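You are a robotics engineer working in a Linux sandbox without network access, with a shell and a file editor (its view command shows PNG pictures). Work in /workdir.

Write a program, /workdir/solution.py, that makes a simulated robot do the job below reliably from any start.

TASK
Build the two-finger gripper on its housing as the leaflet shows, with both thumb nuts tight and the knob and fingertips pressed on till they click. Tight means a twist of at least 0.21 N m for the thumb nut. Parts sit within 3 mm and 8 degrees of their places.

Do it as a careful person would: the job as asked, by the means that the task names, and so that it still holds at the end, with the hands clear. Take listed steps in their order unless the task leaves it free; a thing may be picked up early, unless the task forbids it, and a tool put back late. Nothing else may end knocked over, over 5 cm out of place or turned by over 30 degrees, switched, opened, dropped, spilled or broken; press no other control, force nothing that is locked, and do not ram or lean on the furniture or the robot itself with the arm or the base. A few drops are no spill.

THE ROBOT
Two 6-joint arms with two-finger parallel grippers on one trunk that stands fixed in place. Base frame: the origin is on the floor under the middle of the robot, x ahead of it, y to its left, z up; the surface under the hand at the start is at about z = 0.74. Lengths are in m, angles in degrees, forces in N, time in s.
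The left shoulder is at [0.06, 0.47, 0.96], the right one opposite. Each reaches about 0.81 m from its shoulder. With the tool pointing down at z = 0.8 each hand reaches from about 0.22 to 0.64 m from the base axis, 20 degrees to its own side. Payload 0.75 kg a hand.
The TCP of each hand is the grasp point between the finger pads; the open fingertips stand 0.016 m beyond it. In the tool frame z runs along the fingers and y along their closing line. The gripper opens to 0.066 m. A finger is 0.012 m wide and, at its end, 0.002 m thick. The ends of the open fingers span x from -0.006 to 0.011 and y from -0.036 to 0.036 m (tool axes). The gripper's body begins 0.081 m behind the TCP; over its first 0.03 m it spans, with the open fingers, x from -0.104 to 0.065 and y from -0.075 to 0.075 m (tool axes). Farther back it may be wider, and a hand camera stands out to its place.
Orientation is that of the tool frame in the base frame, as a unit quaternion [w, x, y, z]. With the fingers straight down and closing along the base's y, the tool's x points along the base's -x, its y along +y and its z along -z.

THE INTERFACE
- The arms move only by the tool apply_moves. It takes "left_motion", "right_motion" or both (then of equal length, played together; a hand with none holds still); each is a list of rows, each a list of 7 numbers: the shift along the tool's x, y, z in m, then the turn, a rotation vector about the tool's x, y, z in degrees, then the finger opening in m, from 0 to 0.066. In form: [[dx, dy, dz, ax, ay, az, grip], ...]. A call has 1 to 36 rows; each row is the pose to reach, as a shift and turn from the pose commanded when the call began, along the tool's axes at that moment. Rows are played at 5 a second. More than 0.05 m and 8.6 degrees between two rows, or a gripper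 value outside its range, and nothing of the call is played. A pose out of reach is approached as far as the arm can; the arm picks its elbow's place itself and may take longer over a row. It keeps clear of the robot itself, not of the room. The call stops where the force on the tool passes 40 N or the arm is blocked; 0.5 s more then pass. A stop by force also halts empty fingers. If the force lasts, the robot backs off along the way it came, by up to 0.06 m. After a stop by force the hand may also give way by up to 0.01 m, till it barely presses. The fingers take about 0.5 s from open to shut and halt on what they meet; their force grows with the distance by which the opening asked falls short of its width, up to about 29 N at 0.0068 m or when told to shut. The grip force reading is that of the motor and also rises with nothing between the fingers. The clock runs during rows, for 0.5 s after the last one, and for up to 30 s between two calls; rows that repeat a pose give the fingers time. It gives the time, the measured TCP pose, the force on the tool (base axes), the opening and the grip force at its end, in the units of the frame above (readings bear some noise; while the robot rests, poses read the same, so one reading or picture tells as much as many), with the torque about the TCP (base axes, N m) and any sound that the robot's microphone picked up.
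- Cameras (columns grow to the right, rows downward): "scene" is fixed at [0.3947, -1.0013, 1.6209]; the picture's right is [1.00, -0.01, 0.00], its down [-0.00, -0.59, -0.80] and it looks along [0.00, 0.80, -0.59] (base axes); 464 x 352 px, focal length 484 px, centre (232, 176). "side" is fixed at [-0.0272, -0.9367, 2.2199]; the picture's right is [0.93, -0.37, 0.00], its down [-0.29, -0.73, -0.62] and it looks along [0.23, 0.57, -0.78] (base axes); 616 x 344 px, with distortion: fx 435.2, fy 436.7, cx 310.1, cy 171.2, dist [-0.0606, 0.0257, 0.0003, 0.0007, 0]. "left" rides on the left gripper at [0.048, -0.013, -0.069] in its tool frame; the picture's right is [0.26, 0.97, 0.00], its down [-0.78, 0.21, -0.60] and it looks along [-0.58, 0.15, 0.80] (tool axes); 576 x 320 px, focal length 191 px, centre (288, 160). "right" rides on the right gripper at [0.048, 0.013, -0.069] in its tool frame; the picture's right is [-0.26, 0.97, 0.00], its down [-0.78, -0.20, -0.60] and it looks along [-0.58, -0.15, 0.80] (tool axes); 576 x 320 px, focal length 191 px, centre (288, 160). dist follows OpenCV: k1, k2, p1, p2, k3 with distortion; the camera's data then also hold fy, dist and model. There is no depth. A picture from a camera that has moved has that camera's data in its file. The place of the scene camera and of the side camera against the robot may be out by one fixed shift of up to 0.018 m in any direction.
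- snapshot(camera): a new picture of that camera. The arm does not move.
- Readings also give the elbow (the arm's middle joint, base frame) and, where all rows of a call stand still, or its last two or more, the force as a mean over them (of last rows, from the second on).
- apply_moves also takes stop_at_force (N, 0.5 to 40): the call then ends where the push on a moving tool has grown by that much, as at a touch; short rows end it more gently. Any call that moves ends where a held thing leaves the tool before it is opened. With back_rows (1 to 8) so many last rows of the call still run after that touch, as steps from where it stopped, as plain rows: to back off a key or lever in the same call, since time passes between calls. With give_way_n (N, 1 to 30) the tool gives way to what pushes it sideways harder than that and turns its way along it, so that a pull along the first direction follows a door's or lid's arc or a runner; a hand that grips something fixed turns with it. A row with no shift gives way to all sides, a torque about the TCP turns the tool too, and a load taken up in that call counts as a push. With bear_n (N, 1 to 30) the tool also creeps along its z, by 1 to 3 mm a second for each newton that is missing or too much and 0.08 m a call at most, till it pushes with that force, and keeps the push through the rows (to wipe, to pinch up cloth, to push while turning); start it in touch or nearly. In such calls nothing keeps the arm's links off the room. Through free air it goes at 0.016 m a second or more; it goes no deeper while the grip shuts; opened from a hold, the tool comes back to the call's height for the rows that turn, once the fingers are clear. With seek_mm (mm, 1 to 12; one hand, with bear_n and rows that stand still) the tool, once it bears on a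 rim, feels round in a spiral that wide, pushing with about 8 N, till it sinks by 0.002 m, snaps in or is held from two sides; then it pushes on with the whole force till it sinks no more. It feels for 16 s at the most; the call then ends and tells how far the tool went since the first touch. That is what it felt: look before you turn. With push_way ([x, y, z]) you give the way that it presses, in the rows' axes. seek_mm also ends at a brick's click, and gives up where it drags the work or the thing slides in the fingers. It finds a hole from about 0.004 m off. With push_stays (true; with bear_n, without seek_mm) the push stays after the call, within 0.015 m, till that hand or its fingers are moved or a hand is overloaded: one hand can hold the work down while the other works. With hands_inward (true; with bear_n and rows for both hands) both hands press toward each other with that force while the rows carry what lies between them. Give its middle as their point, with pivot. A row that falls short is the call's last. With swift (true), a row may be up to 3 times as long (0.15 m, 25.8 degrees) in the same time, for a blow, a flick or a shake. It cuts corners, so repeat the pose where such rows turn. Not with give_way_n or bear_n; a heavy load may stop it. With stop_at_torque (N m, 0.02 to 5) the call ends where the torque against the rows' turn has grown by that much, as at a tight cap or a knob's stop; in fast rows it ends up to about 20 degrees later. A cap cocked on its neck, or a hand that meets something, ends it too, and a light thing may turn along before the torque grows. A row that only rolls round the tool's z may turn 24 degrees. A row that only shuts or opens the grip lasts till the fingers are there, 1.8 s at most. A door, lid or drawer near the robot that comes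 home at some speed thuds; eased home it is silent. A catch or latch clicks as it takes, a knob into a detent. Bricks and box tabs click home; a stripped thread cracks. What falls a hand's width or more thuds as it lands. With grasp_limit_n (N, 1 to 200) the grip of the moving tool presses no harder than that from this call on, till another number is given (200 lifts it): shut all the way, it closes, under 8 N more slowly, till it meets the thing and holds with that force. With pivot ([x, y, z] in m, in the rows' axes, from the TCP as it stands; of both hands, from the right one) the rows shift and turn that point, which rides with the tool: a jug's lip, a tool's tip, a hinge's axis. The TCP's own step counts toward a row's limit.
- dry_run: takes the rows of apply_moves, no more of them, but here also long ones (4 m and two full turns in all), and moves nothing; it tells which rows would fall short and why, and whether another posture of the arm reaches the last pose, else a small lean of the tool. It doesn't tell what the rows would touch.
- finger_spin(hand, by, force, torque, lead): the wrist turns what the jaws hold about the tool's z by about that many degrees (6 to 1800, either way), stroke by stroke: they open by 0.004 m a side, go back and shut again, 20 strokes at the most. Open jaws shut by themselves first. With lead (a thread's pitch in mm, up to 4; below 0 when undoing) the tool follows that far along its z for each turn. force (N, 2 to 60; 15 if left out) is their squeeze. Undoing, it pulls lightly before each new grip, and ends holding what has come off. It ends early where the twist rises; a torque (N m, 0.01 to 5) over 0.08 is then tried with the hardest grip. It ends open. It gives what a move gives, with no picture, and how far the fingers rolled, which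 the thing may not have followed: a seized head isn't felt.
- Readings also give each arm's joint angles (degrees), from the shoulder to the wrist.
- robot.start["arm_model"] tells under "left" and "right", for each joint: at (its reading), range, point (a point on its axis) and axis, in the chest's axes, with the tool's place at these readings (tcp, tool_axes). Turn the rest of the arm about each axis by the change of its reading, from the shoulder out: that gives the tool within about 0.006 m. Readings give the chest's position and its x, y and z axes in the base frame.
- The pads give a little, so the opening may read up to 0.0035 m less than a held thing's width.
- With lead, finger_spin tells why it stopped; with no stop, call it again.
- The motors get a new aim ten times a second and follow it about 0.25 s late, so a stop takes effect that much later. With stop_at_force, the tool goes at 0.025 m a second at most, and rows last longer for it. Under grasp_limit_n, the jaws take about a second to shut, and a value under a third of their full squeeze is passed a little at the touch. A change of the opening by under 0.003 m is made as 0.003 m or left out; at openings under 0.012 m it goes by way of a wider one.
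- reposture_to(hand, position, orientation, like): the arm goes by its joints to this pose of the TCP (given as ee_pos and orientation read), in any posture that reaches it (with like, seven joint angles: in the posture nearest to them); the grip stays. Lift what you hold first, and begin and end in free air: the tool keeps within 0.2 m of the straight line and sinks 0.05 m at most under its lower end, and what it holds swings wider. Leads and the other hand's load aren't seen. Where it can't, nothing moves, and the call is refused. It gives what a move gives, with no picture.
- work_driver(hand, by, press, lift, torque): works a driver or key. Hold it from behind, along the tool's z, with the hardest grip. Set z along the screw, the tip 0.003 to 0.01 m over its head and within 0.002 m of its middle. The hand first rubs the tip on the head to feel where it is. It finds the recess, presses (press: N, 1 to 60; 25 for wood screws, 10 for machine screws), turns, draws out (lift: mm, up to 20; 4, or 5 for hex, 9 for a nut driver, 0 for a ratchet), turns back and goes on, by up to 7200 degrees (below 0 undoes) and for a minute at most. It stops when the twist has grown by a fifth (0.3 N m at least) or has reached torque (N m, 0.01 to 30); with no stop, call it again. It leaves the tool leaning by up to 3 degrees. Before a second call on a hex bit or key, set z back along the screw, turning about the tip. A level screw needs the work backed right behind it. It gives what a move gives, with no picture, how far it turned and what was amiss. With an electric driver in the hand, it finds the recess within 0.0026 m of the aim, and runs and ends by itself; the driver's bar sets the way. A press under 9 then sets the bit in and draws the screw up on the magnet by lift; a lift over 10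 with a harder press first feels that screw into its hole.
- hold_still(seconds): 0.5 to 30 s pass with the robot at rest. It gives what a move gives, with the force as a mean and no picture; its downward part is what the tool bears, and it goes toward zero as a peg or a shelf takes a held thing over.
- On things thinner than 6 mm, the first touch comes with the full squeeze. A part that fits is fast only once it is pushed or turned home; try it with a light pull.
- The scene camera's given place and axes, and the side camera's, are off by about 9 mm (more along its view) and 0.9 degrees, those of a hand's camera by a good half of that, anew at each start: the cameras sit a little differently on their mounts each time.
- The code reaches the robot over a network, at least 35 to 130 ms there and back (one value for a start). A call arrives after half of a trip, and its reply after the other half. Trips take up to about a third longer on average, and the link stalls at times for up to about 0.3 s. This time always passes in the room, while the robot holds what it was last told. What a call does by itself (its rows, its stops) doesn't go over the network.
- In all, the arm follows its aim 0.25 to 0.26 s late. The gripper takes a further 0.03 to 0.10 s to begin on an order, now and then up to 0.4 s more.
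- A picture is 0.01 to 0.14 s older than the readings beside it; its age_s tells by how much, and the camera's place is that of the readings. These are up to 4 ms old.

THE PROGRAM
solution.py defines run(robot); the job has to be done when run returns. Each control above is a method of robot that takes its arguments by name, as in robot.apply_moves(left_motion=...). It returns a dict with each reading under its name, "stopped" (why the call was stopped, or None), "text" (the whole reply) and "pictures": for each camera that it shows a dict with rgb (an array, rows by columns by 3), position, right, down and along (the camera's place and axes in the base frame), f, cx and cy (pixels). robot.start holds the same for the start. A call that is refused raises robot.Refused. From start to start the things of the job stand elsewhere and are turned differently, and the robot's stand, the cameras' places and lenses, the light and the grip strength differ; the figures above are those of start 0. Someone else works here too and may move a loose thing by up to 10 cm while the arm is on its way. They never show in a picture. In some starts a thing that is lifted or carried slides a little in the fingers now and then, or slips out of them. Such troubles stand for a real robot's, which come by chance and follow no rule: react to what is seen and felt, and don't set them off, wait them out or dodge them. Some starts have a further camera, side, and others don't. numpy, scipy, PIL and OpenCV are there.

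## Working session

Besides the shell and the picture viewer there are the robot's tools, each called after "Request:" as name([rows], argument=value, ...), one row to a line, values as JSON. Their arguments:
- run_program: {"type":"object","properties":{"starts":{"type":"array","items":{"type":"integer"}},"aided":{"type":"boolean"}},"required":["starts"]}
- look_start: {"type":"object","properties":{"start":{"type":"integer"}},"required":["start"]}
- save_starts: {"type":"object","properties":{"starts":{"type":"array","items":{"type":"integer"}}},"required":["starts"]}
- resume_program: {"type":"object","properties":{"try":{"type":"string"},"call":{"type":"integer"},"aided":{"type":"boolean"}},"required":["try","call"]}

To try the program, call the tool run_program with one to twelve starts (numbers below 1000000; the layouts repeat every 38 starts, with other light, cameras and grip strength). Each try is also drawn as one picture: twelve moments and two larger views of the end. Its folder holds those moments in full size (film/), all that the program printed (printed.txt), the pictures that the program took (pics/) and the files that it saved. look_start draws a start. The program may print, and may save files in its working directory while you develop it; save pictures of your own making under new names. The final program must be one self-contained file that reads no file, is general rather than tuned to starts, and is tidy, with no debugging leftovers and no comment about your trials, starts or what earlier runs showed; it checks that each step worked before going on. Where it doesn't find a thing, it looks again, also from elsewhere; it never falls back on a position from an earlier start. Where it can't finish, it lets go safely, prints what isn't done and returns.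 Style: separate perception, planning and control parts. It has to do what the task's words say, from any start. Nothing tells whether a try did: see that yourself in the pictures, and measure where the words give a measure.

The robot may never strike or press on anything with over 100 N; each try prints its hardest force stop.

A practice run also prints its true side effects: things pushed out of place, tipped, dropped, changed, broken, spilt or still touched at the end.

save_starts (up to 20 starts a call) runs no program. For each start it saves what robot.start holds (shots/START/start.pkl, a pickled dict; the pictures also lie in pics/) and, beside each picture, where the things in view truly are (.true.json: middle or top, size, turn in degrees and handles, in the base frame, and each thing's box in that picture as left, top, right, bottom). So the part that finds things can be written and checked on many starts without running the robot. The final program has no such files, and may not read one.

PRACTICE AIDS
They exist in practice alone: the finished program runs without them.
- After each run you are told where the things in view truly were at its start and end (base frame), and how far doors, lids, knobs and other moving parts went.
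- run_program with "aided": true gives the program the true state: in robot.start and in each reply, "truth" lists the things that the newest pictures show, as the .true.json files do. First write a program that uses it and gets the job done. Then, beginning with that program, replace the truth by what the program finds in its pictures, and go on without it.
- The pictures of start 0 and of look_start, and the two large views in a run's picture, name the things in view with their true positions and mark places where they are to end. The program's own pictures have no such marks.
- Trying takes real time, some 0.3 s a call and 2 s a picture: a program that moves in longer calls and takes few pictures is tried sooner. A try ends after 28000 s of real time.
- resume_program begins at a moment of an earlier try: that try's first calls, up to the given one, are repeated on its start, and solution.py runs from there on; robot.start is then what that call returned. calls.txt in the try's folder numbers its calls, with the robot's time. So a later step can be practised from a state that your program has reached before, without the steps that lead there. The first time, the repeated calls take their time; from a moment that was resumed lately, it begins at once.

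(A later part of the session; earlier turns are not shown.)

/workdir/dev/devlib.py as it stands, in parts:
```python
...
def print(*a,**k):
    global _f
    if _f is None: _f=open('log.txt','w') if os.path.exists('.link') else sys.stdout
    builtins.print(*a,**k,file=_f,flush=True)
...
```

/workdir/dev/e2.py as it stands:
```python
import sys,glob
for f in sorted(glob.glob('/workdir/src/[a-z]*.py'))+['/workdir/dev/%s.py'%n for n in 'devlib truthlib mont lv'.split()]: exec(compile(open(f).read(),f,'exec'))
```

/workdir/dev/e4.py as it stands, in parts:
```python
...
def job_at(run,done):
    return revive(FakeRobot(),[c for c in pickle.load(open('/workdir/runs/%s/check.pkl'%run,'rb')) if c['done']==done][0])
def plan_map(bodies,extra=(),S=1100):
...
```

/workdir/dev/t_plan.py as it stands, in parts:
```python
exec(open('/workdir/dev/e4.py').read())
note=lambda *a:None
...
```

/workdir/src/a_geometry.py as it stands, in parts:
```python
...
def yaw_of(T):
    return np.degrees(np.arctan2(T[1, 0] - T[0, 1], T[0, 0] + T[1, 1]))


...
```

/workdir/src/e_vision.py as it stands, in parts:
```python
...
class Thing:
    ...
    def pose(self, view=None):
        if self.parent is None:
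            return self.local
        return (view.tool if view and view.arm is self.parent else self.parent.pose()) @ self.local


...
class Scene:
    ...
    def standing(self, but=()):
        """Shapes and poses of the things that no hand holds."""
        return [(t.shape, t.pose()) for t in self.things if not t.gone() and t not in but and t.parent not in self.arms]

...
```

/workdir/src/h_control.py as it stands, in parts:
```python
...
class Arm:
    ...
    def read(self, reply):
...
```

```bash
cd /workdir && cat src/j_job.py
```

```text
# ======================================================================================
# Control: taking parts and putting them down
# ======================================================================================

def take(cell, part, plan):
    """Grips a part as planned and lifts it. Returns the arm."""
    scene, hold, arm = cell.scene, plan.hold, cell.use(plan.side)
    part.local = part.local @ inverse(part.pose()) @ plan.start

    def goal(height):
        return raised(part.pose() @ hold.local, height)

    cell.travel(arm, goal(HOVER), hold.opening(8 * MM))
    cell.confirm(arm, part)
    arm.glide(goal(HOVER - 10 * MM))
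    if not arm.glide(goal(4 * MM), grip=hold.opening(6 * MM), rest=1) or np.abs(arm.error(goal(4 * MM), PAD)[:3]).max() > 6 * MM:
        cell.doubted.add(part)
        raise Setback(f"the hand did not get down to the {part.kind.name}")
    cell.confirm(arm, part)
    arm.step(goal(0))
    arm.settle(goal(0), spread([0.8, 0.8, 1.0], 1.0))
    arm.set_grip(0, hold.grip.force)
    if arm.opening > hold.width + 1.5 * MM:
        arm.set_grip(0, hold.grip.force)
    note('  closed %.1f' % (arm.opening * 1e3), arm.reply[arm.side + '_grip_force'], mmdeg(arm.error(goal(0), PAD))) #D
    if not -4.5 * MM < arm.opening - hold.width < 2 * MM:
        arm.set_grip(hold.opening(8 * MM))
        cell.doubted.add(part)
        raise Setback(f"the fingers did not close on the {part.kind.name}")
    scene.hand_over(part, arm)
    part.local = frame([0, -carry(part.local @ hold.local, PAD)[1], 0]) @ part.local
    scene.loosen(part, spread([0.4, 0.4, 0.3], [0.7, 1.0, 1.0 if part.kind.period else 0.01]))
    cell.rise(arm, HOVER + max(part.rim - part.pose()[2, 3], 0))
    before = part.local.copy() #D
    cell.see(arm)
    note('  in hand', mmdeg(twist_between(before, part.local, PAD))) #D
    return arm


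def lower(arm, goal, point, push, lowest):
    """Goes down toward a tool pose until something bears the push, a click is heard or point is at lowest above it.

    Returns how high the point then is.
    """
    wanted = height = -arm.error(goal, point)[2]
    idle, clicks = min(arm.force[2] + 1, 2), arm.clicks
    out = [] #D
    while height > lowest and arm.clicks == clicks:
        lead = height - wanted
        if lead > (5 + push / 1.5) * MM or lead > 3 * MM and arm.force[2] > idle + push:
            break
        wanted = min(wanted, height) - 2.5 * MM
        going = arm.step(raised(goal, wanted), free=False)
        height = -arm.error(goal, point)[2]
        e = arm.error(goal, point); out.append('%.1f/%.0f(%.1f,%.1f)%.0f' % (height * 1e3, (height - wanted) * 1e3, -e[0] * 1e3, -e[1] * 1e3, arm.force[2]) + sound(arm.reply)) #D
        if not going:
            break
    note('  lower', ' '.join(out if len(out) < 10 else out[:3] + ['..'] + out[-6:])) #D
    if height - wanted > 3 * MM:
        arm.step(raised(goal, height - 1 * MM), free=False)
    return height


def set_down(cell, arm, part, pose):
    """Stands the held part on the table at a pose."""
    def goal(height):
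        return raised(pose, height) @ inverse(part.local)

    cell.travel(arm, goal(HOVER))
    cell.see(arm)
    arm.glide(goal(4 * MM))
    lower(arm, goal(0), part.local[:3, 3], 3, -8 * MM)
    cell.check_hold(arm)
    stood = part.pose()
    arm.set_grip(arm.opening + 12 * MM)
    cell.scene.put(part, None, about_z(yaw_of(stood), [*stood[:2, 3], TABLE]),
                   spread([1.5, 1.5, 0.05], [0.02, 0.02, 2 if part.kind.period else 0.01]))
    cell.rise(arm, HOVER)
    cell.confirm(arm, part)


# ======================================================================================
# Control: screwing a thumb nut down
# ======================================================================================

class NutRunner:
    """Runs a nut that stands on its stud down in strokes, and tightens it."""

    TIGHT, AIM = 0.24, 0.29

    def __init__(self, cell, seat, nut):
        self.cell, self.seat, self.nut = cell, seat, nut
        self.strokes = plan_strokes(self.axis(), cell.obstacles([nut]))
        if self.strokes is None:
            raise Setback("no hand can turn the thumb nut")
        self.arm = cell.use(self.strokes.side)
        note('STROKES', self.arm.side, self.strokes.lean, self.strokes.headings[[0, -1]]) #D

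    def axis(self):
        return self.cell.housing.pose() @ frame(self.nut.local[:3, 3])

    def gap(self):
        return self.nut.local[2, 3] - self.seat.local[2, 3]

    def tool(self, heading, firm=False):
        return self.strokes.tool(self.axis(), heading, firm)

    def look(self):
        self.cell.scene.loosen(self.nut, spread([0.02, 0.02, 0.6], 0.01))
        self.cell.confirm(self.arm, self.cell.housing)

    def come_down(self, heading, firm=False):
        self.cell.travel(self.arm, raised(self.tool(heading, firm), 25 * MM), self.strokes.hold.opening(Strokes.GAP))
        self.look()
        self.arm.glide(self.tool(heading, firm), rest=1)
        self.look()

    def grip(self, heading, firm=False):
        self.arm.settle(self.tool(heading, firm), spread([0.8, 0.8, 1.5], 1), tries=4)
        self.arm.set_grip(0)
        if abs(self.arm.opening - self.strokes.hold.width + 1.5 * MM) > 3.5 * MM:
            self.let_go()
            raise Setback("the fingers did not close on the thumb nut")

    def let_go(self):
        return self.arm.set_grip(self.strokes.hold.opening(Strokes.GAP))

    def sweep(self, headings, sink=0.0, **options):
        """Carries the hand round the nut. False where it was stopped."""
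        arm = self.arm
        if self.strokes.lean:
            return arm.follow([arm.joints_for(raised(self.tool(h), -sink)) for h in headings[1:]], free=False, **options)
        if sink:
            arm.step(raised(self.tool(headings[0]), -sink), free=False)
        return arm.roll(headings[0] - headings[-1], 22 if options.pop("swift", False) else 8, **options)

    def run_down(self):
        """Strokes until the twist rises. Returns the angle that the hand turned."""
        headings, turned = self.strokes.headings, 0.0
        self.come_down(headings[0])
        while True:
            self.grip(headings[0])
            free = self.sweep(headings, 2 * MM * (self.gap() > self.seat.release - 1 * MM), stop_at_torque=0.1)
            angle = (headings[0] - self.strokes.heading(self.axis(), self.arm.pose()) + 20) % 360 - 20
            note('  stroke %.0f gap %.1f' % (angle, self.gap() * 1e3), mmdeg(self.arm.error(self.tool(headings[0] - angle), PAD))[:3], self.arm.force, self.arm.moment, 'g %.1f' % (self.arm.opening * 1e3), sound(self.arm.reply)) #D
            turned += angle
            self.nut.local = raised(self.nut.local, -min(THREAD_PITCH * angle / 360, max(self.gap(), 0)))
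            if not self.let_go() or not free or turned > 2600:
                self.cell.rise(self.arm, 25 * MM)
                self.look()
                return turned
            self.sweep(headings[::-1], swift=True)
            self.look()

    def tighten(self):
        """Turns on in short steps. Returns the twist reached, against what the empty hand reads on the same way."""
        arm, headings = self.arm, self.strokes.headings
        headings = headings[max(len(headings) // 2 - 3, 0)] - np.arange(0, min(46, np.ptp(headings) + 1), 5)
        self.come_down(headings[0], True)

        def turn_to(heading):
            return arm.follow([arm.joints_for(self.tool(heading, True))], free=False)

        idle = []
        for heading in headings[1:]:
            turn_to(heading)
            idle.append(arm.moment[2])
        for heading in headings[-2::-3]:
            turn_to(heading)
        arm.step(self.tool(headings[0], True))
        self.grip(headings[0], True)
        twist = 0.0
        out = [] #D
        for heading in headings[1:]:
            going = turn_to(heading)
            astray = np.linalg.norm(arm.error(self.tool(self.strokes.heading(self.axis(), arm.pose()), True), PAD)[:2])
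            twist = max(twist, arm.moment[2] - np.mean(idle))
            out.append('%.0f:M%.2f e%.1f F%.0f%s' % (wrap(headings[0] - self.strokes.heading(self.axis(), arm.pose())), arm.moment[2], astray * 1e3, np.hypot(*arm.force[:2]), sound(arm.reply))) #D
            if twist > self.AIM or astray > 3.5 * MM or not going:
                break
        note('  tighten %.2f idle' % twist, np.array(idle), ' | '.join(out)) #D
        self.let_go()
        self.cell.rise(arm, 25 * MM)
        self.look()
        return twist

    def run(self):
        turned = 0.0
        for _ in range(8):
            turned += self.run_down()
            note('  run down %.0f gap %.1f' % (turned, self.gap() * 1e3)) #D
            if self.gap() < 1.8 * MM and any(self.tighten() > enough for enough in (self.AIM - 0.02, self.TIGHT)):
                return
            if turned > 2600:
                break
        raise Setback("the thumb nut did not get tight")


# ======================================================================================
# The job
# ======================================================================================

NUDGES = np.array([(0, 0, 0), (0, 0, 0), (0.8, 0, 0), (-0.8, 0, 0), (0, 0.8, 0), (0, -0.8, 0)]) * MM
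HOME = 3.5 * MM


class Job:
    """Builds the gripper, seat by seat in the leaflet's order."""

    def __init__(self, cell):
        self.cell, self.scene, self.housing = cell, cell.scene, cell.housing
        self.placed, self.done = {}, []
        self.plan, self.failed = None, []

    def build(self):
        if not self.cell.surveyed:
            self.cell.survey()
        for seat in SEATS[len(self.done):]:
            checkpoint(self) #D
            self.failed = []
            for tries_left in range(8, -1, -1):
                try:
                    self.complete(seat)
                    break
                except Setback as setback:
                    note('SETBACK', setback) #D
                    if not tries_left:
                        raise setback
                    self.draw_back()
            self.done.append(seat)

    def draw_back(self):
        for arm in self.cell.arms.values():
            if arm not in self.cell.parked:
                try:
                    self.cell.rise(arm, np.clip(0.92 - arm.pose()[2, 3], 0.015, 0.05))
                except Setback:
                    pass

    def complete(self, seat):
        cell = self.cell
        if seat in self.placed and self.placed[seat].parent is not self.housing:
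            del self.placed[seat]
        if cell.doubted or any(t.lost and t.kind in (seat.kind, HOUSING, HOLDER) for t in self.scene.things):
            cell.find_lost()
        if self.housing.lost:
            raise Setback("the housing was not found")
        if seat not in self.placed:
            self.fit(seat, *self.fetch(seat))
        if seat.how == "screw":
            NutRunner(cell, seat, self.placed[seat]).run()
        elif seat.how == "click" and not self.placed[seat].clicked:
            self.press(seat, self.placed[seat])

    def place_of(self, seat):
        """Where on the housing a part belongs, given where the sliding part under it has come to lie."""
        if not seat.on:
            return seat.local
        shift = (self.placed[seat.on].local @ inverse(seat.on.local) @ seat.local)[:2, 3] - seat.local[:2, 3]
        return frame(np.r_[shift, 0]) @ seat.local

    def goals(self, seat):
        return alike(seat.kind, self.housing.pose() @ raised(self.place_of(seat), seat.release))

    def spots(self, part):
        return free_spots(part.kind, self.cell.obstacles([part]), self.scene.table)

    def fetch(self, seat):
        """Gets a part for a seat into a hand. Returns the arm, the part and its goal."""
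        cell, rise = self.cell, seat.entry + 16 * MM
        for arm in cell.arms.values():
            part = cell.held(arm)
            if part:
                hold, obstacles = self.plan.hold, cell.obstacles()
                hold.local = inverse(part.local)
                cost, goal = best_stance(arm.side, hold, self.goals(seat), obstacles, 2.5 * MM, rise)
                if part.kind is seat.kind and self.plan not in self.failed and cost < 10:
                    return cell.use(arm.side), part, goal
                self.put_away(arm, part)
        for _ in range(4):
            parts = [t for t in self.scene.things if t.kind is seat.kind and not t.gone() and t not in self.placed.values()]
            if not parts:
                raise Setback(f"the {seat.kind.name} was not found")
            part, self.plan, direct = self.choose(seat, parts, rise)
            note('INSTALL' if direct else 'MOVE', part.kind.name, self.plan.side, 'lean', self.plan.hold.lean, 'w', self.plan.hold.width, 'cost %.1f' % self.plan.cost, 't %.0f' % cell.arms[self.plan.side].reply['time']) #D
            arm = take(cell, part, self.plan)
            if direct:
                return arm, part, self.plan.goal
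            set_down(cell, arm, part, self.plan.goal)
        raise Setback(f"the {seat.kind.name} could not be taken to its place")

    def put_away(self, arm, part):
        pose = plan_set_down(arm.side, self.plan.hold, self.spots(part), self.cell.obstacles())
        if pose is None:
            raise Setback(f"there is no room to put the {part.kind.name} down")
        set_down(self.cell, self.cell.use(arm.side), part, pose)

    def choose(self, seat, parts, rise):
        """The next transfer: of a part to its seat, else to a spot that suits better, else of a thing that is in the way."""
        cell, kind, goals = self.cell, seat.kind, self.goals(seat)
        options = []
        for part in parts:
            plan = plan_transfer(kind, alike(kind, part.pose()), goals, rise, cell.obstacles([part]), self.failed)
            options += [(plan.cost, part, plan, True)] if plan else []
        for part in parts if not options or min(o[0] for o in options) > 11 else ():
            staging = plan_staging(kind, alike(kind, part.pose()), self.spots(part), goals, rise, cell.obstacles([part]))
            if staging:
                options.append((max(staging[1].cost, staging[2].cost) + 5, part, staging[1], False))
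        if options:
            return min(options, key=lambda o: o[0])[1:]
        for part in parts:
            near = [t for t in self.scene.things if t.parent is None and t is not part and t.kind.grips and not t.lost]
            for other in sorted(near, key=lambda t: np.linalg.norm(t.middle() - part.middle()) - t.shape.radius)[:3]:
                if plan_removal(kind, alike(kind, part.pose()), self.spots(part), cell.obstacles([part, other])):
                    plan = plan_removal(other.kind, alike(other.kind, other.pose()),
                                        free_spots(other.kind, cell.obstacles(), self.scene.table), cell.obstacles([other]))
                    if plan:
                        return other, plan, False
        raise Setback(f"the {kind.name} can't be reached")

    def fit(self, seat, arm, part, goal):
        """Puts the held part into its seat and lets go."""
        cell, housing = self.cell, self.housing
        way_round = frame(R=(inverse(housing.pose()) @ goal)[:3, :3])
        if seat.on:
            self.scene.loosen(self.placed[seat.on], spread([1.2, 0.2, 0.1], 0.2))

        def place():
            return frame(self.place_of(seat)[:3, 3]) @ way_round

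        def tool(height):
            return housing.pose() @ raised(place(), height) @ inverse(part.local)

        def gap():
            return twist_between(housing.pose() @ place(), part.pose(), part.pose()[:3, 3])

        clear = max(seat.entry + 16 * MM, self.scene.with_load(housing).high[2] + 10 * MM - seat.local[2, 3])
        cell.travel(arm, drawn_in(arm.side, tool(clear), 0, 0))
        cell.confirm(arm, housing)
        arm.glide(tool(seat.entry + 11 * MM))
        clicks = arm.clicks
        for nudge in NUDGES:
            arm.step(tool(seat.entry + 7 * MM), rest=1)
            seen = cell.confirm(arm, housing).get(part, Fit())
            if 0 < seen.quality < FAIR - 0.1 or not self.has_room(arm, tool(seat.release)):
                self.failed.append(self.plan)
                raise Setback(f"the {part.kind.name} has shifted too far in the fingers")
            for height in (4 * MM, 2 * MM):
                arm.step(frame(nudge) @ tool(seat.entry + height))
            arm.settle(frame(nudge) @ tool(seat.entry + 2 * MM), spread([0.5, 0.5, 1.3], 0.7), part.local[:3, 3])
            note('  entry', mmdeg(arm.error(frame(nudge) @ tool(seat.entry + 2 * MM), part.local[:3, 3]))) #D
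            push, lowest = {"click": (24, -2 * MM), "drop": (5, seat.release)}.get(seat.how, (5, -6 * MM))
            height = lower(arm, frame(nudge) @ tool(0), part.local[:3, 3], push, lowest)
            cell.check_hold(arm)
            if seat.how == "slide" and height > HOME + 0.5 * MM:
                arm.seek(8, 3)
                note('  SEEK', mmdeg(gap()), sound(arm.reply)[:150]) #D
            seen = cell.see(arm).get(part, Fit())
            note('  DOWN', mmdeg(gap())) #D
            if arm.clicks > clicks and seat.how == "click" or self.is_home(seat, gap()) and not 0 < seen.quality < FAIR - 0.1:
                break
            arm.glide(tool(seat.entry + 10 * MM), free=False)
            arm.anchored or arm.anchor()
        else:
            self.failed.append(self.plan)
            raise Setback(f"the {part.kind.name} did not go in")
        part.clicked = arm.clicks > clicks
        if seat.how == "screw":
            self.start_thread(arm, part)
        height = 0 if part.clicked or seat.how not in ("click", "screw") else gap()[2]
        arm.set_grip(self.plan.hold.opening((7 if seat.how == "screw" else 2.5) * MM))
        self.scene.put(part, housing, raised(place(), height), spread([0.3, 0.3, 2], [0.5, 0.5, 1 if part.kind.period else 0.01]))
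        self.placed[seat] = part
        cell.rise(arm, HOVER)
        self.inspect(seat, arm, part)

    def has_room(self, arm, tool):
        return reachable(arm.side, tool, -2 * MM) and self.cell.obstacles().clearance(tool, *hand_points(arm.opening + 2 * MM)) > -2 * MM

    @staticmethod
    def is_home(seat, gap):
        """Whether a held part that is this far from its place may be let go."""
        highest = {"click": seat.entry - 1 * MM, "drop": seat.entry - 4 * MM, "screw": seat.entry}.get(seat.how, HOME)
        lowest = seat.release - 2.5 * MM if seat.how == "screw" else -np.inf
        return (lowest < gap[2] < highest and np.linalg.norm(gap[3:5]) < np.radians(8)
                and np.linalg.norm(gap[:2]) < (1.8 if seat.how in ("screw", "click") else 3.2) * MM)

    def start_thread(self, arm, nut):
        """Gives the held nut its first turn, as far as the hand has room."""
        obstacles, outline = self.cell.obstacles(), hand_points(self.plan.hold.opening(Strokes.GAP))
        path = []
        for angle in range(0, 121, 8):
            tool = raised(nut.pose(), -2 * MM) @ about_z(-angle) @ inverse(nut.local)
            if not reachable(arm.side, np.array([tool, raised(tool, HOVER)])).all() or obstacles.clearance(tool, *outline) < 1.5 * MM:
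                break
            path.append(arm.joints_for(tool))
        if path:
            arm.follow(path, free=False)
        note('  first stroke', 8 * len(path), arm.force, arm.moment, sound(arm.reply)) #D

    def inspect(self, seat, arm, part):
        """Makes sure by sight that a part that was let go sits in its place."""
        scene, place = self.scene, part.local
        doubt = spread([0.4, 0.4, 2], [0.5, 0.5, 1 if part.kind.period else 0.01])

        def judge(view):
            before, results = scene.state(), []
            for lift in np.arange(0, seat.entry + 3 * MM, 5 * MM):
                scene.put(part, self.housing, raised(place, lift), doubt)
                fits = scene.observe(view)
                fit = fits.get(part, Fit())
                results.append((fit.quality - 0.08 * (lift > 0) if fit.seen > 5 else -1, scene.state()))
                record(self.cell, view, fits) if not lift else 0 #D
                scene.restore(before)
                if results[0][0] > SURE:
                    break
            quality, state = max(results, key=lambda r: r[0])
            if quality > FAIR:
                scene.restore(state)
            note('  SEATED', part.kind.name, mmdeg(twist_between(seat.local, part.local, seat.local[:3, 3]))[:3], *['%.2f' % r[0] for r in results]) #D
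            return quality

        quality = judge(arm.look())
        if quality < FAIR + 0.05:
            quality = max([quality] + [judge(view) for view in self.cell.views_of(part.middle(), 0.09, 2)])
        if 0 <= quality < FAIR - 0.04:
            del self.placed[seat]
            scene.put(part, None, part.pose(), doubt)
            part.lost = True
            raise Setback(f"the {part.kind.name} is not in its place")
        if part.local[2, 3] - seat.local[2, 3] > 3.3 * MM and seat.how not in ("click", "screw"):
            del self.placed[seat]
            part.rim = self.housing.pose()[2, 3] + seat.local[2, 3] + seat.entry - 20 * MM
            raise Setback(f"the {part.kind.name} is not all the way in")

    def press(self, seat, part):
        """Presses on a part with the shut fingers until it clicks."""
        cell = self.cell

        def top():
            return carry(self.housing.pose(), np.r_[part.local[:2, 3], seat.local[2, 3] + part.shape.high[2]])

        plan = plan_press(top(), cell.obstacles([part]))
        if plan is None:
            raise Setback(f"no hand can press the {part.kind.name} on")
        side, pose, point = plan
        arm = cell.use(side)

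        def tool(height):
            return frame(top() + height * UP - pose[:3, :3] @ point, pose[:3, :3])

        cell.travel(arm, tool(seat.entry + 22 * MM), 0.03)
        self.scene.loosen(part, spread([0.3, 0.3, 1], 0.3))
        cell.confirm(arm, self.housing)
        arm.set_grip(0)
        arm.glide(tool(seat.entry + 3 * MM))
        arm.settle(tool(seat.entry + 3 * MM), spread([1, 1, 1.5], 1.5), point)
        clicks = arm.clicks
        height = lower(arm, tool(0), point, 27, -4 * MM)
        cell.rise(arm, HOVER)
        arm.set_grip(0.04)
        part.local = raised(part.local, seat.local[2, 3] - part.local[2, 3])
        self.inspect(seat, arm, part)
        part.clicked = arm.clicks > clicks or max(height, part.local[2, 3] - seat.local[2, 3]) < 1 * MM
        if not part.clicked:
            raise Setback(f"the {part.kind.name} did not click")

    def withdraw(self):
        """Stands down whatever a hand still holds, and takes both hands out of the way."""
        self.draw_back() if len(self.done) < len(SEATS) else None
        for arm in self.cell.arms.values():
            try:
                if self.cell.held(arm):
                    self.put_away(arm, self.cell.held(arm))
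                self.cell.park(arm)
            except Setback as setback:
                print(f"The {arm.side} hand is not out of the way: {setback}.")


def run(robot):
    job = Job(Cell(robot))
    try:
        job.build()
    except (Setback, robot.Refused) as trouble:
        left = ", ".join(seat.kind.name for seat in SEATS[len(job.done):])
        print(f"Not finished, as {trouble}. Not fitted: {left}.")
    job.withdraw()
```

```bash
cd /workdir && cat src/f_finding.py; cat dev/e4.py; cat dev/hooks.py
```

```text
# ======================================================================================
# Perception: finding things
# ======================================================================================

# Ranges of brightness, red over green and blue over green, all as logarithms against the table's wood.
COLOURS = {
    "black": ((-9, -0.2, -0.25), (-0.8, 0.2, 0.28)), "blue": ((-0.8, -0.7, 0.3), (0.2, -0.35, 0.7)),
    "brass": ((-1.4, 0.08, -1.6), (0.2, 0.33, -0.25)), "green": ((-1.9, -0.9, -0.9), (-0.4, -0.14, 0.03)),
    "navy": ((-1.6, -0.4, 0.36), (-0.3, 0.05, 1.2)), "orange": ((-1.1, 0.38, -1.2), (0.0, 0.66, -0.2)),
    "red": ((-1.3, 0.55, -0.2), (-0.1, 1.3, 0.25)), "slate": ((-1.4, -0.26, 0.18), (-0.35, -0.09, 0.38)),
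    "steel": ((-0.85, -0.2, -0.08), (0.5, 0.04, 0.28)), "white": ((-0.15, -0.19, 0.07), (0.6, -0.06, 0.26))}
COLOUR_BLUR = np.array([0.15, 0.04, 0.05], np.float32)
WHOLE_TABLE = (0.18, 0.74, -0.62, 0.62)


def silhouette(view, bodies, grow):
    """The pixels that bodies cover, and those within grow of them."""
    mask = np.zeros(view.size[::-1], np.uint8)
    for shape, T in bodies:
        for solid in shape.solids:
            corners = carry(T, solid.corners)
            corners = corners[(corners - view.eye) @ view.T[:3, 2] > 2 * MM]
            if len(corners) > 2:
                cv2.fillConvexPoly(mask, cv2.convexHull(np.clip(view.project(corners), -2e4, 2e4).round().astype(np.int32)), 1)
    return cv2.dilate(mask, np.ones((2 * grow + 1,) * 2, np.uint8)) > 0


class Clues:
    """A view's colours against the table's and its edges, wherever nothing known explains them."""

    def __init__(self, view):
        self.view = view
        rgb = cv2.GaussianBlur(view.rgb.astype(np.float32), (0, 0), 0.7)
        red, green, blue = np.moveaxis(rgb, 2, 0)
        warm = (red > 1.15 * blue) & (green > 1.04 * blue) & (red > 0.5 * np.percentile(red[::4, ::4], 80))
        logs = np.log((rgb / (np.median(rgb[warm], 0) if warm.any() else np.float32(200)) + 0.1) / 1.1)
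        hues = np.dstack([logs.mean(2), logs[..., 0] - logs[..., 1], logs[..., 2] - logs[..., 1]]).astype(np.float32)
        wooden = np.exp(-0.5 * ((hues / np.float32([0.35, 0.05, 0.07])) ** 2).sum(2))
        level = cv2.GaussianBlur(hues * wooden[..., None], (0, 0), 12) / (cv2.GaussianBlur(wooden, (0, 0), 12)[..., None] + 0.01)
        off = np.maximum(np.abs(hues - level) - np.float32([0.05, 0.01, 0.02]), 0) / np.float32([0.13, 0.025, 0.04])
        self.hues = packed(np.dstack([hues, np.exp(-0.5 * (off ** 2).sum(2))]))
        gx, gy = (cv2.Sobel(view.tones / np.float32(4000), cv2.CV_32F, *order) / 8 for order in ((1, 0), (0, 1)))
        tensor = np.dstack([(gx * gx).sum(2), (gx * gy).sum(2), (gy * gy).sum(2)])
        energy = tensor[..., :1] + tensor[..., 2:]
        self.edges = packed(1.3 * tensor / (energy + 0.25 * cv2.dilate(energy, np.ones((5, 5)))[..., None] + 0.024 ** 2))
        self.jaws = silhouette(view, view.jaws(), 5)
        self.explain([], None)

    def explain(self, bodies, table):
        """Leaves open what is neither one of the bodies nor beyond the table's bounds."""
        closed = self.jaws | silhouette(self.view, bodies, 1)
        if table:
            x, y, _ = np.moveaxis(self.view.on_level(np.indices(self.view.size).T, TABLE), 2, 0)
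            closed |= (x < table[0]) | (x > table[1]) | (y < table[2]) | (y > table[3])
        self.open = packed(~closed)

    def colour(self, pixels, names):
        """From 1 where pixels have the named colours to -1 where they have not."""
        hues = sample(self.hues, pixels)
        low, high = (np.array([COLOURS[name][k] for name in names], np.float32) for k in (0, 1))
        within = np.exp(-0.5 * (((hues[..., :3] - np.clip(hues[..., :3], low, high)) / COLOUR_BLUR) ** 2).sum(-1))
        return within * (2 - 1.4 * hues[..., 3]) - 1

    def rate(self, shape, T, shifts):
        """For a shape at T moved by each shift: the evidence of its edges, that of its colours, and how much of it shows."""
        view, eye = self.view, carry(inverse(T), self.view.eye)
        chosen = np.flatnonzero(shape.outline(eye)[0])
        chosen = chosen[::len(chosen) // 160 + 1]
        chosen = chosen[~shape.hides(eye, shape.points[chosen])]
        faces, names, angle = shape.surface(eye, 50)
        if not len(chosen) or not len(faces):
            return np.zeros((3, len(shifts)))
        points = carry(T, shape.points[chosen])
        along = view.project(points + 0.1 * shape.steps[chosen] @ T[:3, :3].T) - view.project(points)
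        lengths, (tx, ty) = np.linalg.norm(along, axis=1), unit(along).T
        pixels = view.project(points + shifts[:, None])
        edges = (sample(self.edges, pixels) * np.c_[ty * ty - 0.4 * tx * tx, -2.8 * tx * ty, tx * tx - 0.4 * ty * ty]).sum(2)
        edges = (edges * sample(self.open, pixels)) @ lengths / (lengths.sum() + 1e-9)
        pixels = view.project(carry(T, faces) + shifts[:, None])
        shown = sample(self.open, pixels)
        size = view.focal * np.sqrt(angle * len(faces))
        return size * np.array([edges, (self.colour(pixels, names) * shown).mean(1), shown.mean(1)])


class Sighting:
    """A pose at which pictures show a kind of thing, and how well they do."""

    def __init__(self, shape, pose, evidence, clues):
        self.pose, self.middle, self.clues = pose, carry(pose, shape.middle), clues
        self.score = merit(evidence)
        self.edges, self.colour = evidence[:2] / (evidence[2] + 6)
        quality = self.score / (evidence[2] + 6)
        self.likely = self.edges > 0.24 and quality > 0.24 and self.score > 6
        self.certain = self.edges > 0.3 and quality > 0.35 and self.score > 16


def merit(evidence):
    edges, colour, shown = evidence
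    return edges + 0.35 * colour - 0.22 * shown


def level_grid(x0, x1, y0, y1, pitch):
    x, y = np.meshgrid(np.arange(x0, x1 + 1e-9, pitch), np.arange(y0, y1 + 1e-9, pitch), indexing="ij")
    return np.dstack([x, y, 0 * x])


def likely_places(shape, rest, all_clues, region):
    """Places in a region of the table, those first at which the pictures have most of a shape's colour."""
    pitch, corners = 4 * MM, carry(rest, shape.corners)
    grid, height = level_grid(*region, pitch) + TABLE * UP, min(corners[:, 2].max(), 0.055)
    names = shape.surface(shape.middle + [0.1, 0.1, 0.3], 50)[1]
    name = "steel" if names.count("steel") > 0.7 * len(names) else max(sorted(set(names) - {"steel"}), key=names.count)
    total, weight = np.zeros(grid.shape[:2]), np.zeros(grid.shape[:2])
    for clues in all_clues:
        for share in (0.25, 0.7):
            pixels = clues.view.project(grid + share * height * UP)
            shown = sample(clues.open, pixels) * np.minimum(0.25 / np.linalg.norm(grid - clues.view.eye, axis=2), 1) ** 3
            value = np.maximum(clues.colour(pixels, [name]), 0)
            if name == "steel":
                value = (value + sample(clues.edges, pixels)[..., ::2].sum(2)) / 2
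            total, weight = total + shown * value, weight + shown
    width = np.ptp(corners[:, :2], axis=0).max()
    heat = cv2.GaussianBlur(total / (weight + 1), (0, 0), width / 4.5 / pitch)
    heat -= 0.7 * cv2.GaussianBlur(heat, (0, 0), (width / 2 + 8 * MM) / pitch)
    peaks = np.argwhere((heat >= cv2.dilate(heat, np.ones((7, 7)))) & (heat > 0.01))
    return [grid[i, j] for i, j in sorted(peaks, key=lambda p: -heat[tuple(p)])]


def best_clues(all_clues, point, count=5):
    """The views that show a point best."""
    def worth(clues):
        ring = clues.view.project(point + disc(40, 0, sides=8) * MM)
        return sample(clues.open, ring[None]).mean() / max(np.linalg.norm(point - clues.view.eye), 0.2) ** 2

    return [c for c in sorted(all_clues, key=worth, reverse=True)[:count] if worth(c) > 1.5]


def search(shape, rest, period, clues, place, radius):
    """The best pose of a shape that rests on the table within radius of a place, turned any way."""
    corners = carry(rest, shape.corners)
    centred = frame(np.r_[-(corners.min(0) + corners.max(0))[:2] / 2, 0]) @ rest
    reach = np.ptp(corners[:, :2], axis=0).max() / 2

    def best(yaws, about, span, pitch):
        shifts = level_grid(-span, span, -span, span, pitch).reshape(-1, 3)
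        results = []
        for yaw in yaws:
            evidence = sum(c.rate(shape, about_z(yaw, about) @ centred, shifts) for c in clues)
            k = merit(evidence).argmax()
            results.append((merit(evidence)[k], yaw, about + shifts[k], evidence[:, k]))
        return sorted(results, key=lambda r: -r[0])

    pitch = max(reach / 16, 1.6 * MM)
    step = min(np.degrees(2 * pitch / reach), period / 3) if period else 0
    starts = []
    for result in best(np.arange(0, period, step) if period else [0], place, radius, pitch):
        if len(starts) < 3 and all(abs(wrap(result[1] - other[1], period)) > 2.1 * step for other in starts):
            starts.append(result)
    finals = []
    for _, yaw, about, _ in starts:
        for share in (0.4, 0.15):
            final = best(yaw + step * share * np.arange(-1, 2) if period else [0], about, 4 * pitch * share, pitch * share)[0]
            _, yaw, about, _ = final
        finals.append(final)
    _, yaw, about, evidence = max(finals, key=lambda r: r[0])
    return Sighting(shape, about_z(yaw, about) @ centred, evidence, clues)


def sightings(shape, period, all_clues, region, rest=np.eye(4), views=5):
    """Where in a region the pictures show a shape, the best first."""
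    found = []
    apart = np.ptp(carry(rest, shape.corners)[:, :2], axis=0).max() / 2 + 6 * MM
    for place in likely_places(shape, rest, all_clues, region)[:10]:
        clues = best_clues(all_clues, place + 0.01 * UP, views)
        if clues and all(np.linalg.norm((s.middle - place)[:2]) > apart for s in found if s.likely):
            found.append(search(shape, rest, period, clues, place, 8 * MM + 0.4 * shape.radius))
            if found[-1].certain and found[-1].edges > 0.44:
                break
    return sorted(found, key=lambda s: -s.score)


def bare_table(all_clues):
    """A grid on the table, and at each of its points how surely some picture shows bare wood there."""
    grid = level_grid(0.1, 0.9, -0.75, 0.75, 4 * MM) + TABLE * UP
    wood = np.zeros(grid.shape[:2], np.float32)
    for clues in all_clues:
        near = np.linalg.norm(grid - clues.view.eye, axis=2) < 0.5
        wood = np.maximum(wood, near * sample(clues.hues[..., 3] * ~clues.jaws, clues.view.project(grid)))
    return grid, wood


def table_bounds(grid, wood):
    x = grid[np.median(wood[:, np.abs(grid[0, :, 1]) < 0.5], 1) > 0.5, 0, 0]
    y = grid[0, np.median(wood[np.abs(grid[:, 0, 0] - 0.45) < 0.2], 0) > 0.5, 1]
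    return (x.min() + 5 * MM, 0.8, min(y.min() + 6 * MM, -0.5), max(y.max() - 6 * MM, 0.5)) if len(x) and len(y) else None


def leaflet_pose(grid, wood):
    """The middle of the leaflet's lower edge: bare wood before and beside it, none behind."""
    pitch, half = grid[1, 0, 0] - grid[0, 0, 0], LEAFLET_WIDTH * MM / 2
    local = level_grid(-0.1, 0.1, -0.28, 0.28, pitch)
    best = -np.inf, None
    for yaw in np.arange(-25, 25.1, 1.0):
        x, y, _ = np.moveaxis(local @ about_z(yaw)[:3, :3], 2, 0)
        pattern = ((x > -0.015) & (x < 0.06) & (np.abs(y) < half + 0.015)) * np.where((x > 0) & (np.abs(y) < half), -1, 1)
        fit = cv2.filter2D(wood - 0.5, -1, pattern.astype(np.float32), borderType=cv2.BORDER_CONSTANT)
        fit[(grid[..., 0] < 0.45) | (grid[..., 0] > 0.78)] = -np.inf
        best = max(best, (fit.max(), about_z(yaw, grid.reshape(-1, 3)[fit.argmax()])), key=lambda b: b[0])
    return best[1]


class Survey:
    """Finds things in a set of views and enters them in the scene."""

    def __init__(self, scene):
        self.scene, self.clues = scene, []

    def add(self, views):
        self.clues += [Clues(view) for view in views]
        self.register()

    def register(self):
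        """Sets each view's pose by the things that it shows."""
        for clues in self.clues:
            before = self.scene.state()
            self.scene.observe(clues.view, self.scene.in_view(clues.view, 0.35))
            self.scene.restore(before)
        self.explain()

    def explain(self):
        for clues in self.clues:
            clues.explain(self.scene.bodies(clues.view) + self.scene.fixtures, self.scene.table)

    def enter(self, thing, sighting, views=3):
        self.scene.sight(thing, sighting.pose, sighting.clues[0].view)
        for arm in sorted(self.scene.arms, key=lambda a: a is not sighting.clues[0].view.arm):
            for clues in best_clues([c for c in self.clues if c.view.arm is arm], sighting.pose[:3, 3], views):
                self.scene.observe(clues.view, [thing])
        self.register() if thing.shape.radius > 0.05 else self.explain()

    def lay_out(self, housing):
        """Finds the housing, by it the cameras' errors, and then the table's bounds and the leaflet."""
        found = sightings(housing.shape, 360, self.clues, (0.25, 0.62, -0.35, 0.35), views=1)
        if not found or not found[0].likely:
            return
        self.enter(housing, found[0], 6)
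        housing.lost, place = True, housing.pose()[:3, 3]
        self.explain()
        again = search(housing.shape, np.eye(4), 360, best_clues(self.clues, place), place, 5 * MM)
        if abs(yaw_of(inverse(again.pose) @ housing.local)) > 90:
            housing.local = housing.local @ about_z(180)
        housing.lost = False
        grid, wood = bare_table(self.clues)
        self.scene.table = table_bounds(grid, wood)
        self.scene.fixtures[1:] = [(LEAFLET, leaflet_pose(grid, wood))]
        self.explain()

    def candidates(self, thing, region):
        return sightings(self.scene.with_load(thing), thing.kind.period, self.clues, region)
exec(open('/workdir/dev/e2.py').read())
exec(open('/workdir/dev/hooks.py').read())
TK['fingertip']=FINGERTIP
class FakeRobot: pass
def job_at(run,done):
    return revive(FakeRobot(),[c for c in pickle.load(open('/workdir/runs/%s/check.pkl'%run,'rb')) if c['done']==done][0])
def plan_map(bodies,extra=(),S=1100):
    im=np.full((int(.7*S),int(1.3*S),3),235,np.uint8); px=lambda p:np.c_[(0.65-p[:,1])*S,(0.8-p[:,0])*S].round().astype(np.int32)
    for sh,T in bodies:
        for so in sh.solids: cv2.polylines(im,[cv2.convexHull(px(carry(T,so.corners)))],True,(0,0,0),1)
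    for side in SHOULDERS: cv2.circle(im,tuple(px(SHOULDERS[side][None])[0].tolist()),int(.592*S),(0,150,0),1)
    for p in extra:
        for u in px(np.array(p).reshape(-1,3)): cv2.circle(im,tuple(u.tolist()),1,(255,0,0),-1)
    return im
LOG=[]; CALLS=[0]; CHECK=[]; _nf=None
def note(*a):
    global _nf
    if _nf is None: _nf=open('log.txt','w') if os.path.exists('.link') else sys.stdout
    builtins.print(*a,file=_nf,flush=True)
def sound(r): return ' '.join(l for l in r['text'].split('\n') if not l.startswith(('time','left_','right_','chest','left joints','right joints','stops so far'))).replace('; the commanded pose is now the measured one','')
def record(cell,v,fits=None,T0=None):
    LOG.append(dict(tag=sys._getframe(2).f_code.co_name+'/'+sys._getframe(3).f_code.co_name,side=v.arm.side,call=CALLS[0],f=v.focal,T=v.T.copy(),tool=v.tool.copy(),q=v.q,g=v.opening,read=v.read_pose,reply={k:x for k,x in v.arm.reply.items() if k!='pictures'},pic={k:x for k,x in LASTPIC[0].items() if k!='rgb'},
        jpg=cv2.imencode('.webp',v.rgb,[cv2.IMWRITE_WEBP_QUALITY,101])[1],things=[(t.kind.name,t.pose(v),isinstance(t.parent,Arm)) for t in cell.scene.things if not t.gone()]))
    with open('log.pks','ab') as f: pickle.dump(LOG[-1],f)
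    LOG[-1]=None
    if fits: note('  see #%d'%(len(LOG)-1),mmdeg(twist_between(T0,v.T,T0[:3,3]))[:3] if T0 is not None else '',' '.join('%s %.2f'%(t.kind.name[:8],f.quality) for t,f in fits.items() if f.seen>5 and isinstance(t,Thing) and (f.quality<.45 and (t.parent is None or t.kind is RACK) or isinstance(t.parent,Arm) or t.kind is HOUSING)))
LASTPIC=[None]
class Counting:
    def __init__(s,r): s._r=r; s.start=r.start; s.Refused=r.Refused
    def __getattr__(s,n):
        f=getattr(s._r,n)
        def g(**k):
            CALLS[0]+=1; r=f(**k)
            if n=='snapshot': LASTPIC[0]=dict(r['pictures'][k['camera']],truth=r.get('truth'))
            elif 'heard' in r['text'] or r['stopped']: note('    [call %d] %s'%(CALLS[0],sound(r)[:160]))
            return r
        return g
def checkpoint(job):
    c=job.cell; sc=c.scene; ix=lambda p:None if p is None else p.side if isinstance(p,Arm) else sc.things.index(p)
    CHECK.append(dict(call=CALLS[0],done=len(job.done),placed={SEATS.index(s):ix(t) for s,t in job.placed.items()},parked=[a.side for a in c.parked],doubted=[ix(t) for t in c.doubted],P=sc.P.copy(),table=sc.table,leaf=sc.fixtures[1][1],
        things=[(ix(t.parent),{k:v for k,v in vars(t).items() if k not in('kind','shape','parent')}) for t in sc.things],
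        arms={s:({k:v for k,v in vars(a).items() if k not in('robot','slack','reply')},a.slack.x.copy(),a.slack.P.copy(),sc.last_posture[a],{k:v for k,v in a.reply.items() if k!='pictures'}) for s,a in c.arms.items()},start=START[0]))
    pickle.dump(CHECK,open('check.pkl','wb')); note('CHECKPOINT',len(job.done),'call',CALLS[0])
START=[None]
def revive(robot,ck):
    robot.start=ck['start']; job=Job(Cell(robot)); c=job.cell; sc=c.scene; CALLS[0]=ck['call']
    ob=lambda i:None if i is None else c.arms[i] if isinstance(i,str) else sc.things[i]
    for t,(p,d) in zip(sc.things,ck['things']): t.parent=ob(p); vars(t).update(d)
    for s,(d,x,P,lp,rep) in ck['arms'].items(): a=c.arms[s]; vars(a).update(d); a.slack.x,a.slack.P,sc.last_posture[a],a.reply=x,P,lp,rep
    sc.P,sc.table=ck['P'],ck['table']; sc.fixtures[1:]=[(LEAFLET,ck['leaf'])]; c.surveyed=True; c.parked={ob(s) for s in ck['parked']}; c.doubted={ob(i) for i in ck['doubted']}
    job.done=SEATS[:ck['done']]; job.placed={SEATS[k]:ob(i) for k,i in ck['placed'].items()}
    return job
RESUME=None; STOP=None
def run(robot):
    robot=Counting(robot); t0=time.time()
    if RESUME: job=revive(robot,[c for c in pickle.load(open('/workdir/runs/%s/check.pkl'%RESUME[0],'rb')) if c['done']==RESUME[1]][0])
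    else: job=Job(Cell(robot))
    START[0]=dict(robot.start,pictures={s:dict(p,rgb=None) for s,p in robot.start['pictures'].items()}); pickle.dump(START[0],open('start.pkl','wb'))
    if STOP: del SEATS[STOP:]
    try: job.build()
    except Exception as e:
        import traceback; note(traceback.format_exc()); builtins.print('FAILED at',len(job.done),repr(e))
    try: job.withdraw()
    except Exception: import traceback; note(traceback.format_exc())
    note('END',len(job.done),'real %.0f s, cpu %.0f s'%(time.time()-t0,time.process_time()))
```

```bash
cd /workdir && sed -i 's/,flush=True)$/)/' dev/t_plan.py && (timeout 550 python3 dev/t_plan.py 026_start0 026_start1 026_start2 > /tmp/p1.txt 2>&1 & timeout 550 python3 dev/t_plan.py 026_start3 026_start4 026_start5 > /tmp/p2.txt 2>&1; wait); cat /tmp/p1.txt /tmp/p2.txt
```

```text
026_start0 4s mv pinion r0 c0; mv rack r0 c0; mv rack r8 c1; mv e bush r0 c0; nut l0:288; nut l0:288; mv gertip r0 c0; mv gertip r0 c0
026_start1 2s  board l-15 c9; DEAD:rack; DEAD:cover; nut r0:288; nut l15:88
026_start2 2s  board l22 c10; mv acitor l0 c0; motor l22 c9; mv el pin r36 c20;  guide l29 c12; DEAD:cover; nut r0:288; DEAD:thumb nut; nut l22:88
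026_start3 3s mv rack r22 c8; nut r15:88; mb nut r36 c12; nut l0:288; mv finger r0 c0; DEAD:fingertip
026_start4 2s el pin l29 c10; nut l0:288; nut r0:288
026_start5 1s  board l-22 c12; nut l0:288; nut r15:88; finger r29 c10
```

```bash
cd /workdir && cat src/d_kinematics.py; cat > dev/t_map.py <<'EOF'
exec(open('/workdir/dev/e4.py').read())
ims=[]
for r in sys.argv[1:]:
    job=job_at(r,0); c=job.cell
    im=plan_map(c.scene.fixtures+c.scene.standing(),S=600); cv2.putText(im,r,(5,20),0,.6,(0,0,200),1); ims.append(im)
    print(r,job.housing.pose()[:3,3],yaw_of(job.housing.pose()))
while len(ims)%2: ims.append(ims[0]*0)
cv2.imwrite('/workdir/v/m.png',np.vstack([np.hstack(ims[i:i+2]) for i in range(0,len(ims),2)]))
EOF
python3 dev/t_map.py 026_start1 026_start2 026_start3 026_start5
```

```text
# ======================================================================================
# Kinematics (joint angles in degrees, signed alike for both arms)
# ======================================================================================

TABLE = 0.74
SHOULDERS = {"left": np.array([0.06, 0.47, 0.96]), "right": np.array([0.06, -0.47, 0.96])}
UPPER_ARM, FOREARM, HAND_LENGTH = np.array([0.06, 0.0, 0.3]), 0.3, 0.1997
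JOINT_LOW = np.array([-110.0, -95.0, 11.3, -165.0, 15.0, -170.0])
JOINT_HIGH = np.array([110.0, 66.0, 170.0, 165.0, 122.0, 170.0])
TOOL_DOWN = np.diag([-1.0, 1.0, -1.0])
FULL_OPENING = 0.066


def axis_turn(axis, degrees):
    a = np.radians(degrees)
    R = np.zeros(np.shape(a) + (3, 3))
    i, j = (axis + 1) % 3, (axis + 2) % 3
    R[..., axis, axis] = 1
    R[..., i, i] = R[..., j, j] = np.cos(a)
    R[..., j, i] = np.sin(a)
    R[..., i, j] = -np.sin(a)
    return R


def chain(side, q):
    """The tool's pose, and a point and the direction of each joint's axis. q may hold many postures."""
    q = np.asarray(q, float)
    R, p = np.eye(3), np.broadcast_to(SHOULDERS[side], q.shape[:-1] + (3,))
    points, axes = [], []
    for k, (axis, link) in enumerate(zip((2, 1, 1, 2, 1, 2), (0 * UP, UPPER_ARM, FOREARM * UP, 0 * UP, 0 * UP, HAND_LENGTH * UP))):
        R = R @ axis_turn(axis, q[..., k])
        points.append(p)
        axes.append(R[..., axis])
        p = p + R @ link
    T = np.zeros(q.shape[:-1] + (4, 4))
    T[..., :3, :3], T[..., :3, 3], T[..., 3, 3] = R, p, 1
    return T, np.stack(points, -2), np.stack(axes, -2)


def forward(side, q):
    return chain(side, q)[0]


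def jacobian(side, q, centre):
    """Twist of the tool about centre for each radian of each joint."""
    _, points, axes = chain(side, q)
    return np.hstack([cross(axes, centre - points), axes]).T


def wrist_distance(side, T):
    return np.linalg.norm(T[..., :3, 3] - HAND_LENGTH * T[..., :3, 2] - SHOULDERS[side], axis=-1)


def backward(side, T):
    """Joint angles for a tool pose, elbow up. Out of reach, the arm stretches toward it."""
    w = T[..., :3, 3] - HAND_LENGTH * T[..., :3, 2] - SHOULDERS[side]
    upper, kink = np.linalg.norm(UPPER_ARM), np.arctan2(UPPER_ARM[0], UPPER_ARM[2])
    bend = np.arccos(np.clip(((w ** 2).sum(-1) - upper ** 2 - FOREARM ** 2) / (2 * upper * FOREARM), -1, 1))
    waist = np.degrees(np.arctan2(w[..., 1], w[..., 0]))
    shoulder = np.degrees(np.arctan2(np.hypot(w[..., 0], w[..., 1]), w[..., 2]) - kink
                          - np.arctan2(FOREARM * np.sin(bend), upper + FOREARM * np.cos(bend)))
    elbow = np.degrees(bend + kink)
    M = np.swapaxes(axis_turn(2, waist) @ axis_turn(1, shoulder + elbow), -1, -2) @ T[..., :3, :3]
    wrist = np.degrees([np.arctan2(M[..., 1, 2], M[..., 0, 2]), np.arccos(np.clip(M[..., 2, 2], -1, 1)),
                        np.arctan2(M[..., 2, 1], -M[..., 2, 0])])
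    return np.stack([waist, shoulder, elbow, *wrist], -1)


def leaning(heading, lean):
    """Orientation of a tool that points down and leans toward a heading; its fingers close level."""
    return axis_turn(2, heading) @ axis_turn(1, -np.asarray(lean, float)) @ TOOL_DOWN


def raised(T, height):
    return frame(UP * height) @ T
026_start1 [ 0.45 -0.04  0.74] -92.53357834849596
026_start2 [ 0.46 -0.05  0.74] -89.40985624507816
026_start3 [0.46 0.02 0.74] -91.91999438626064
026_start5 [0.47 0.   0.74] 105.37097713630304
```

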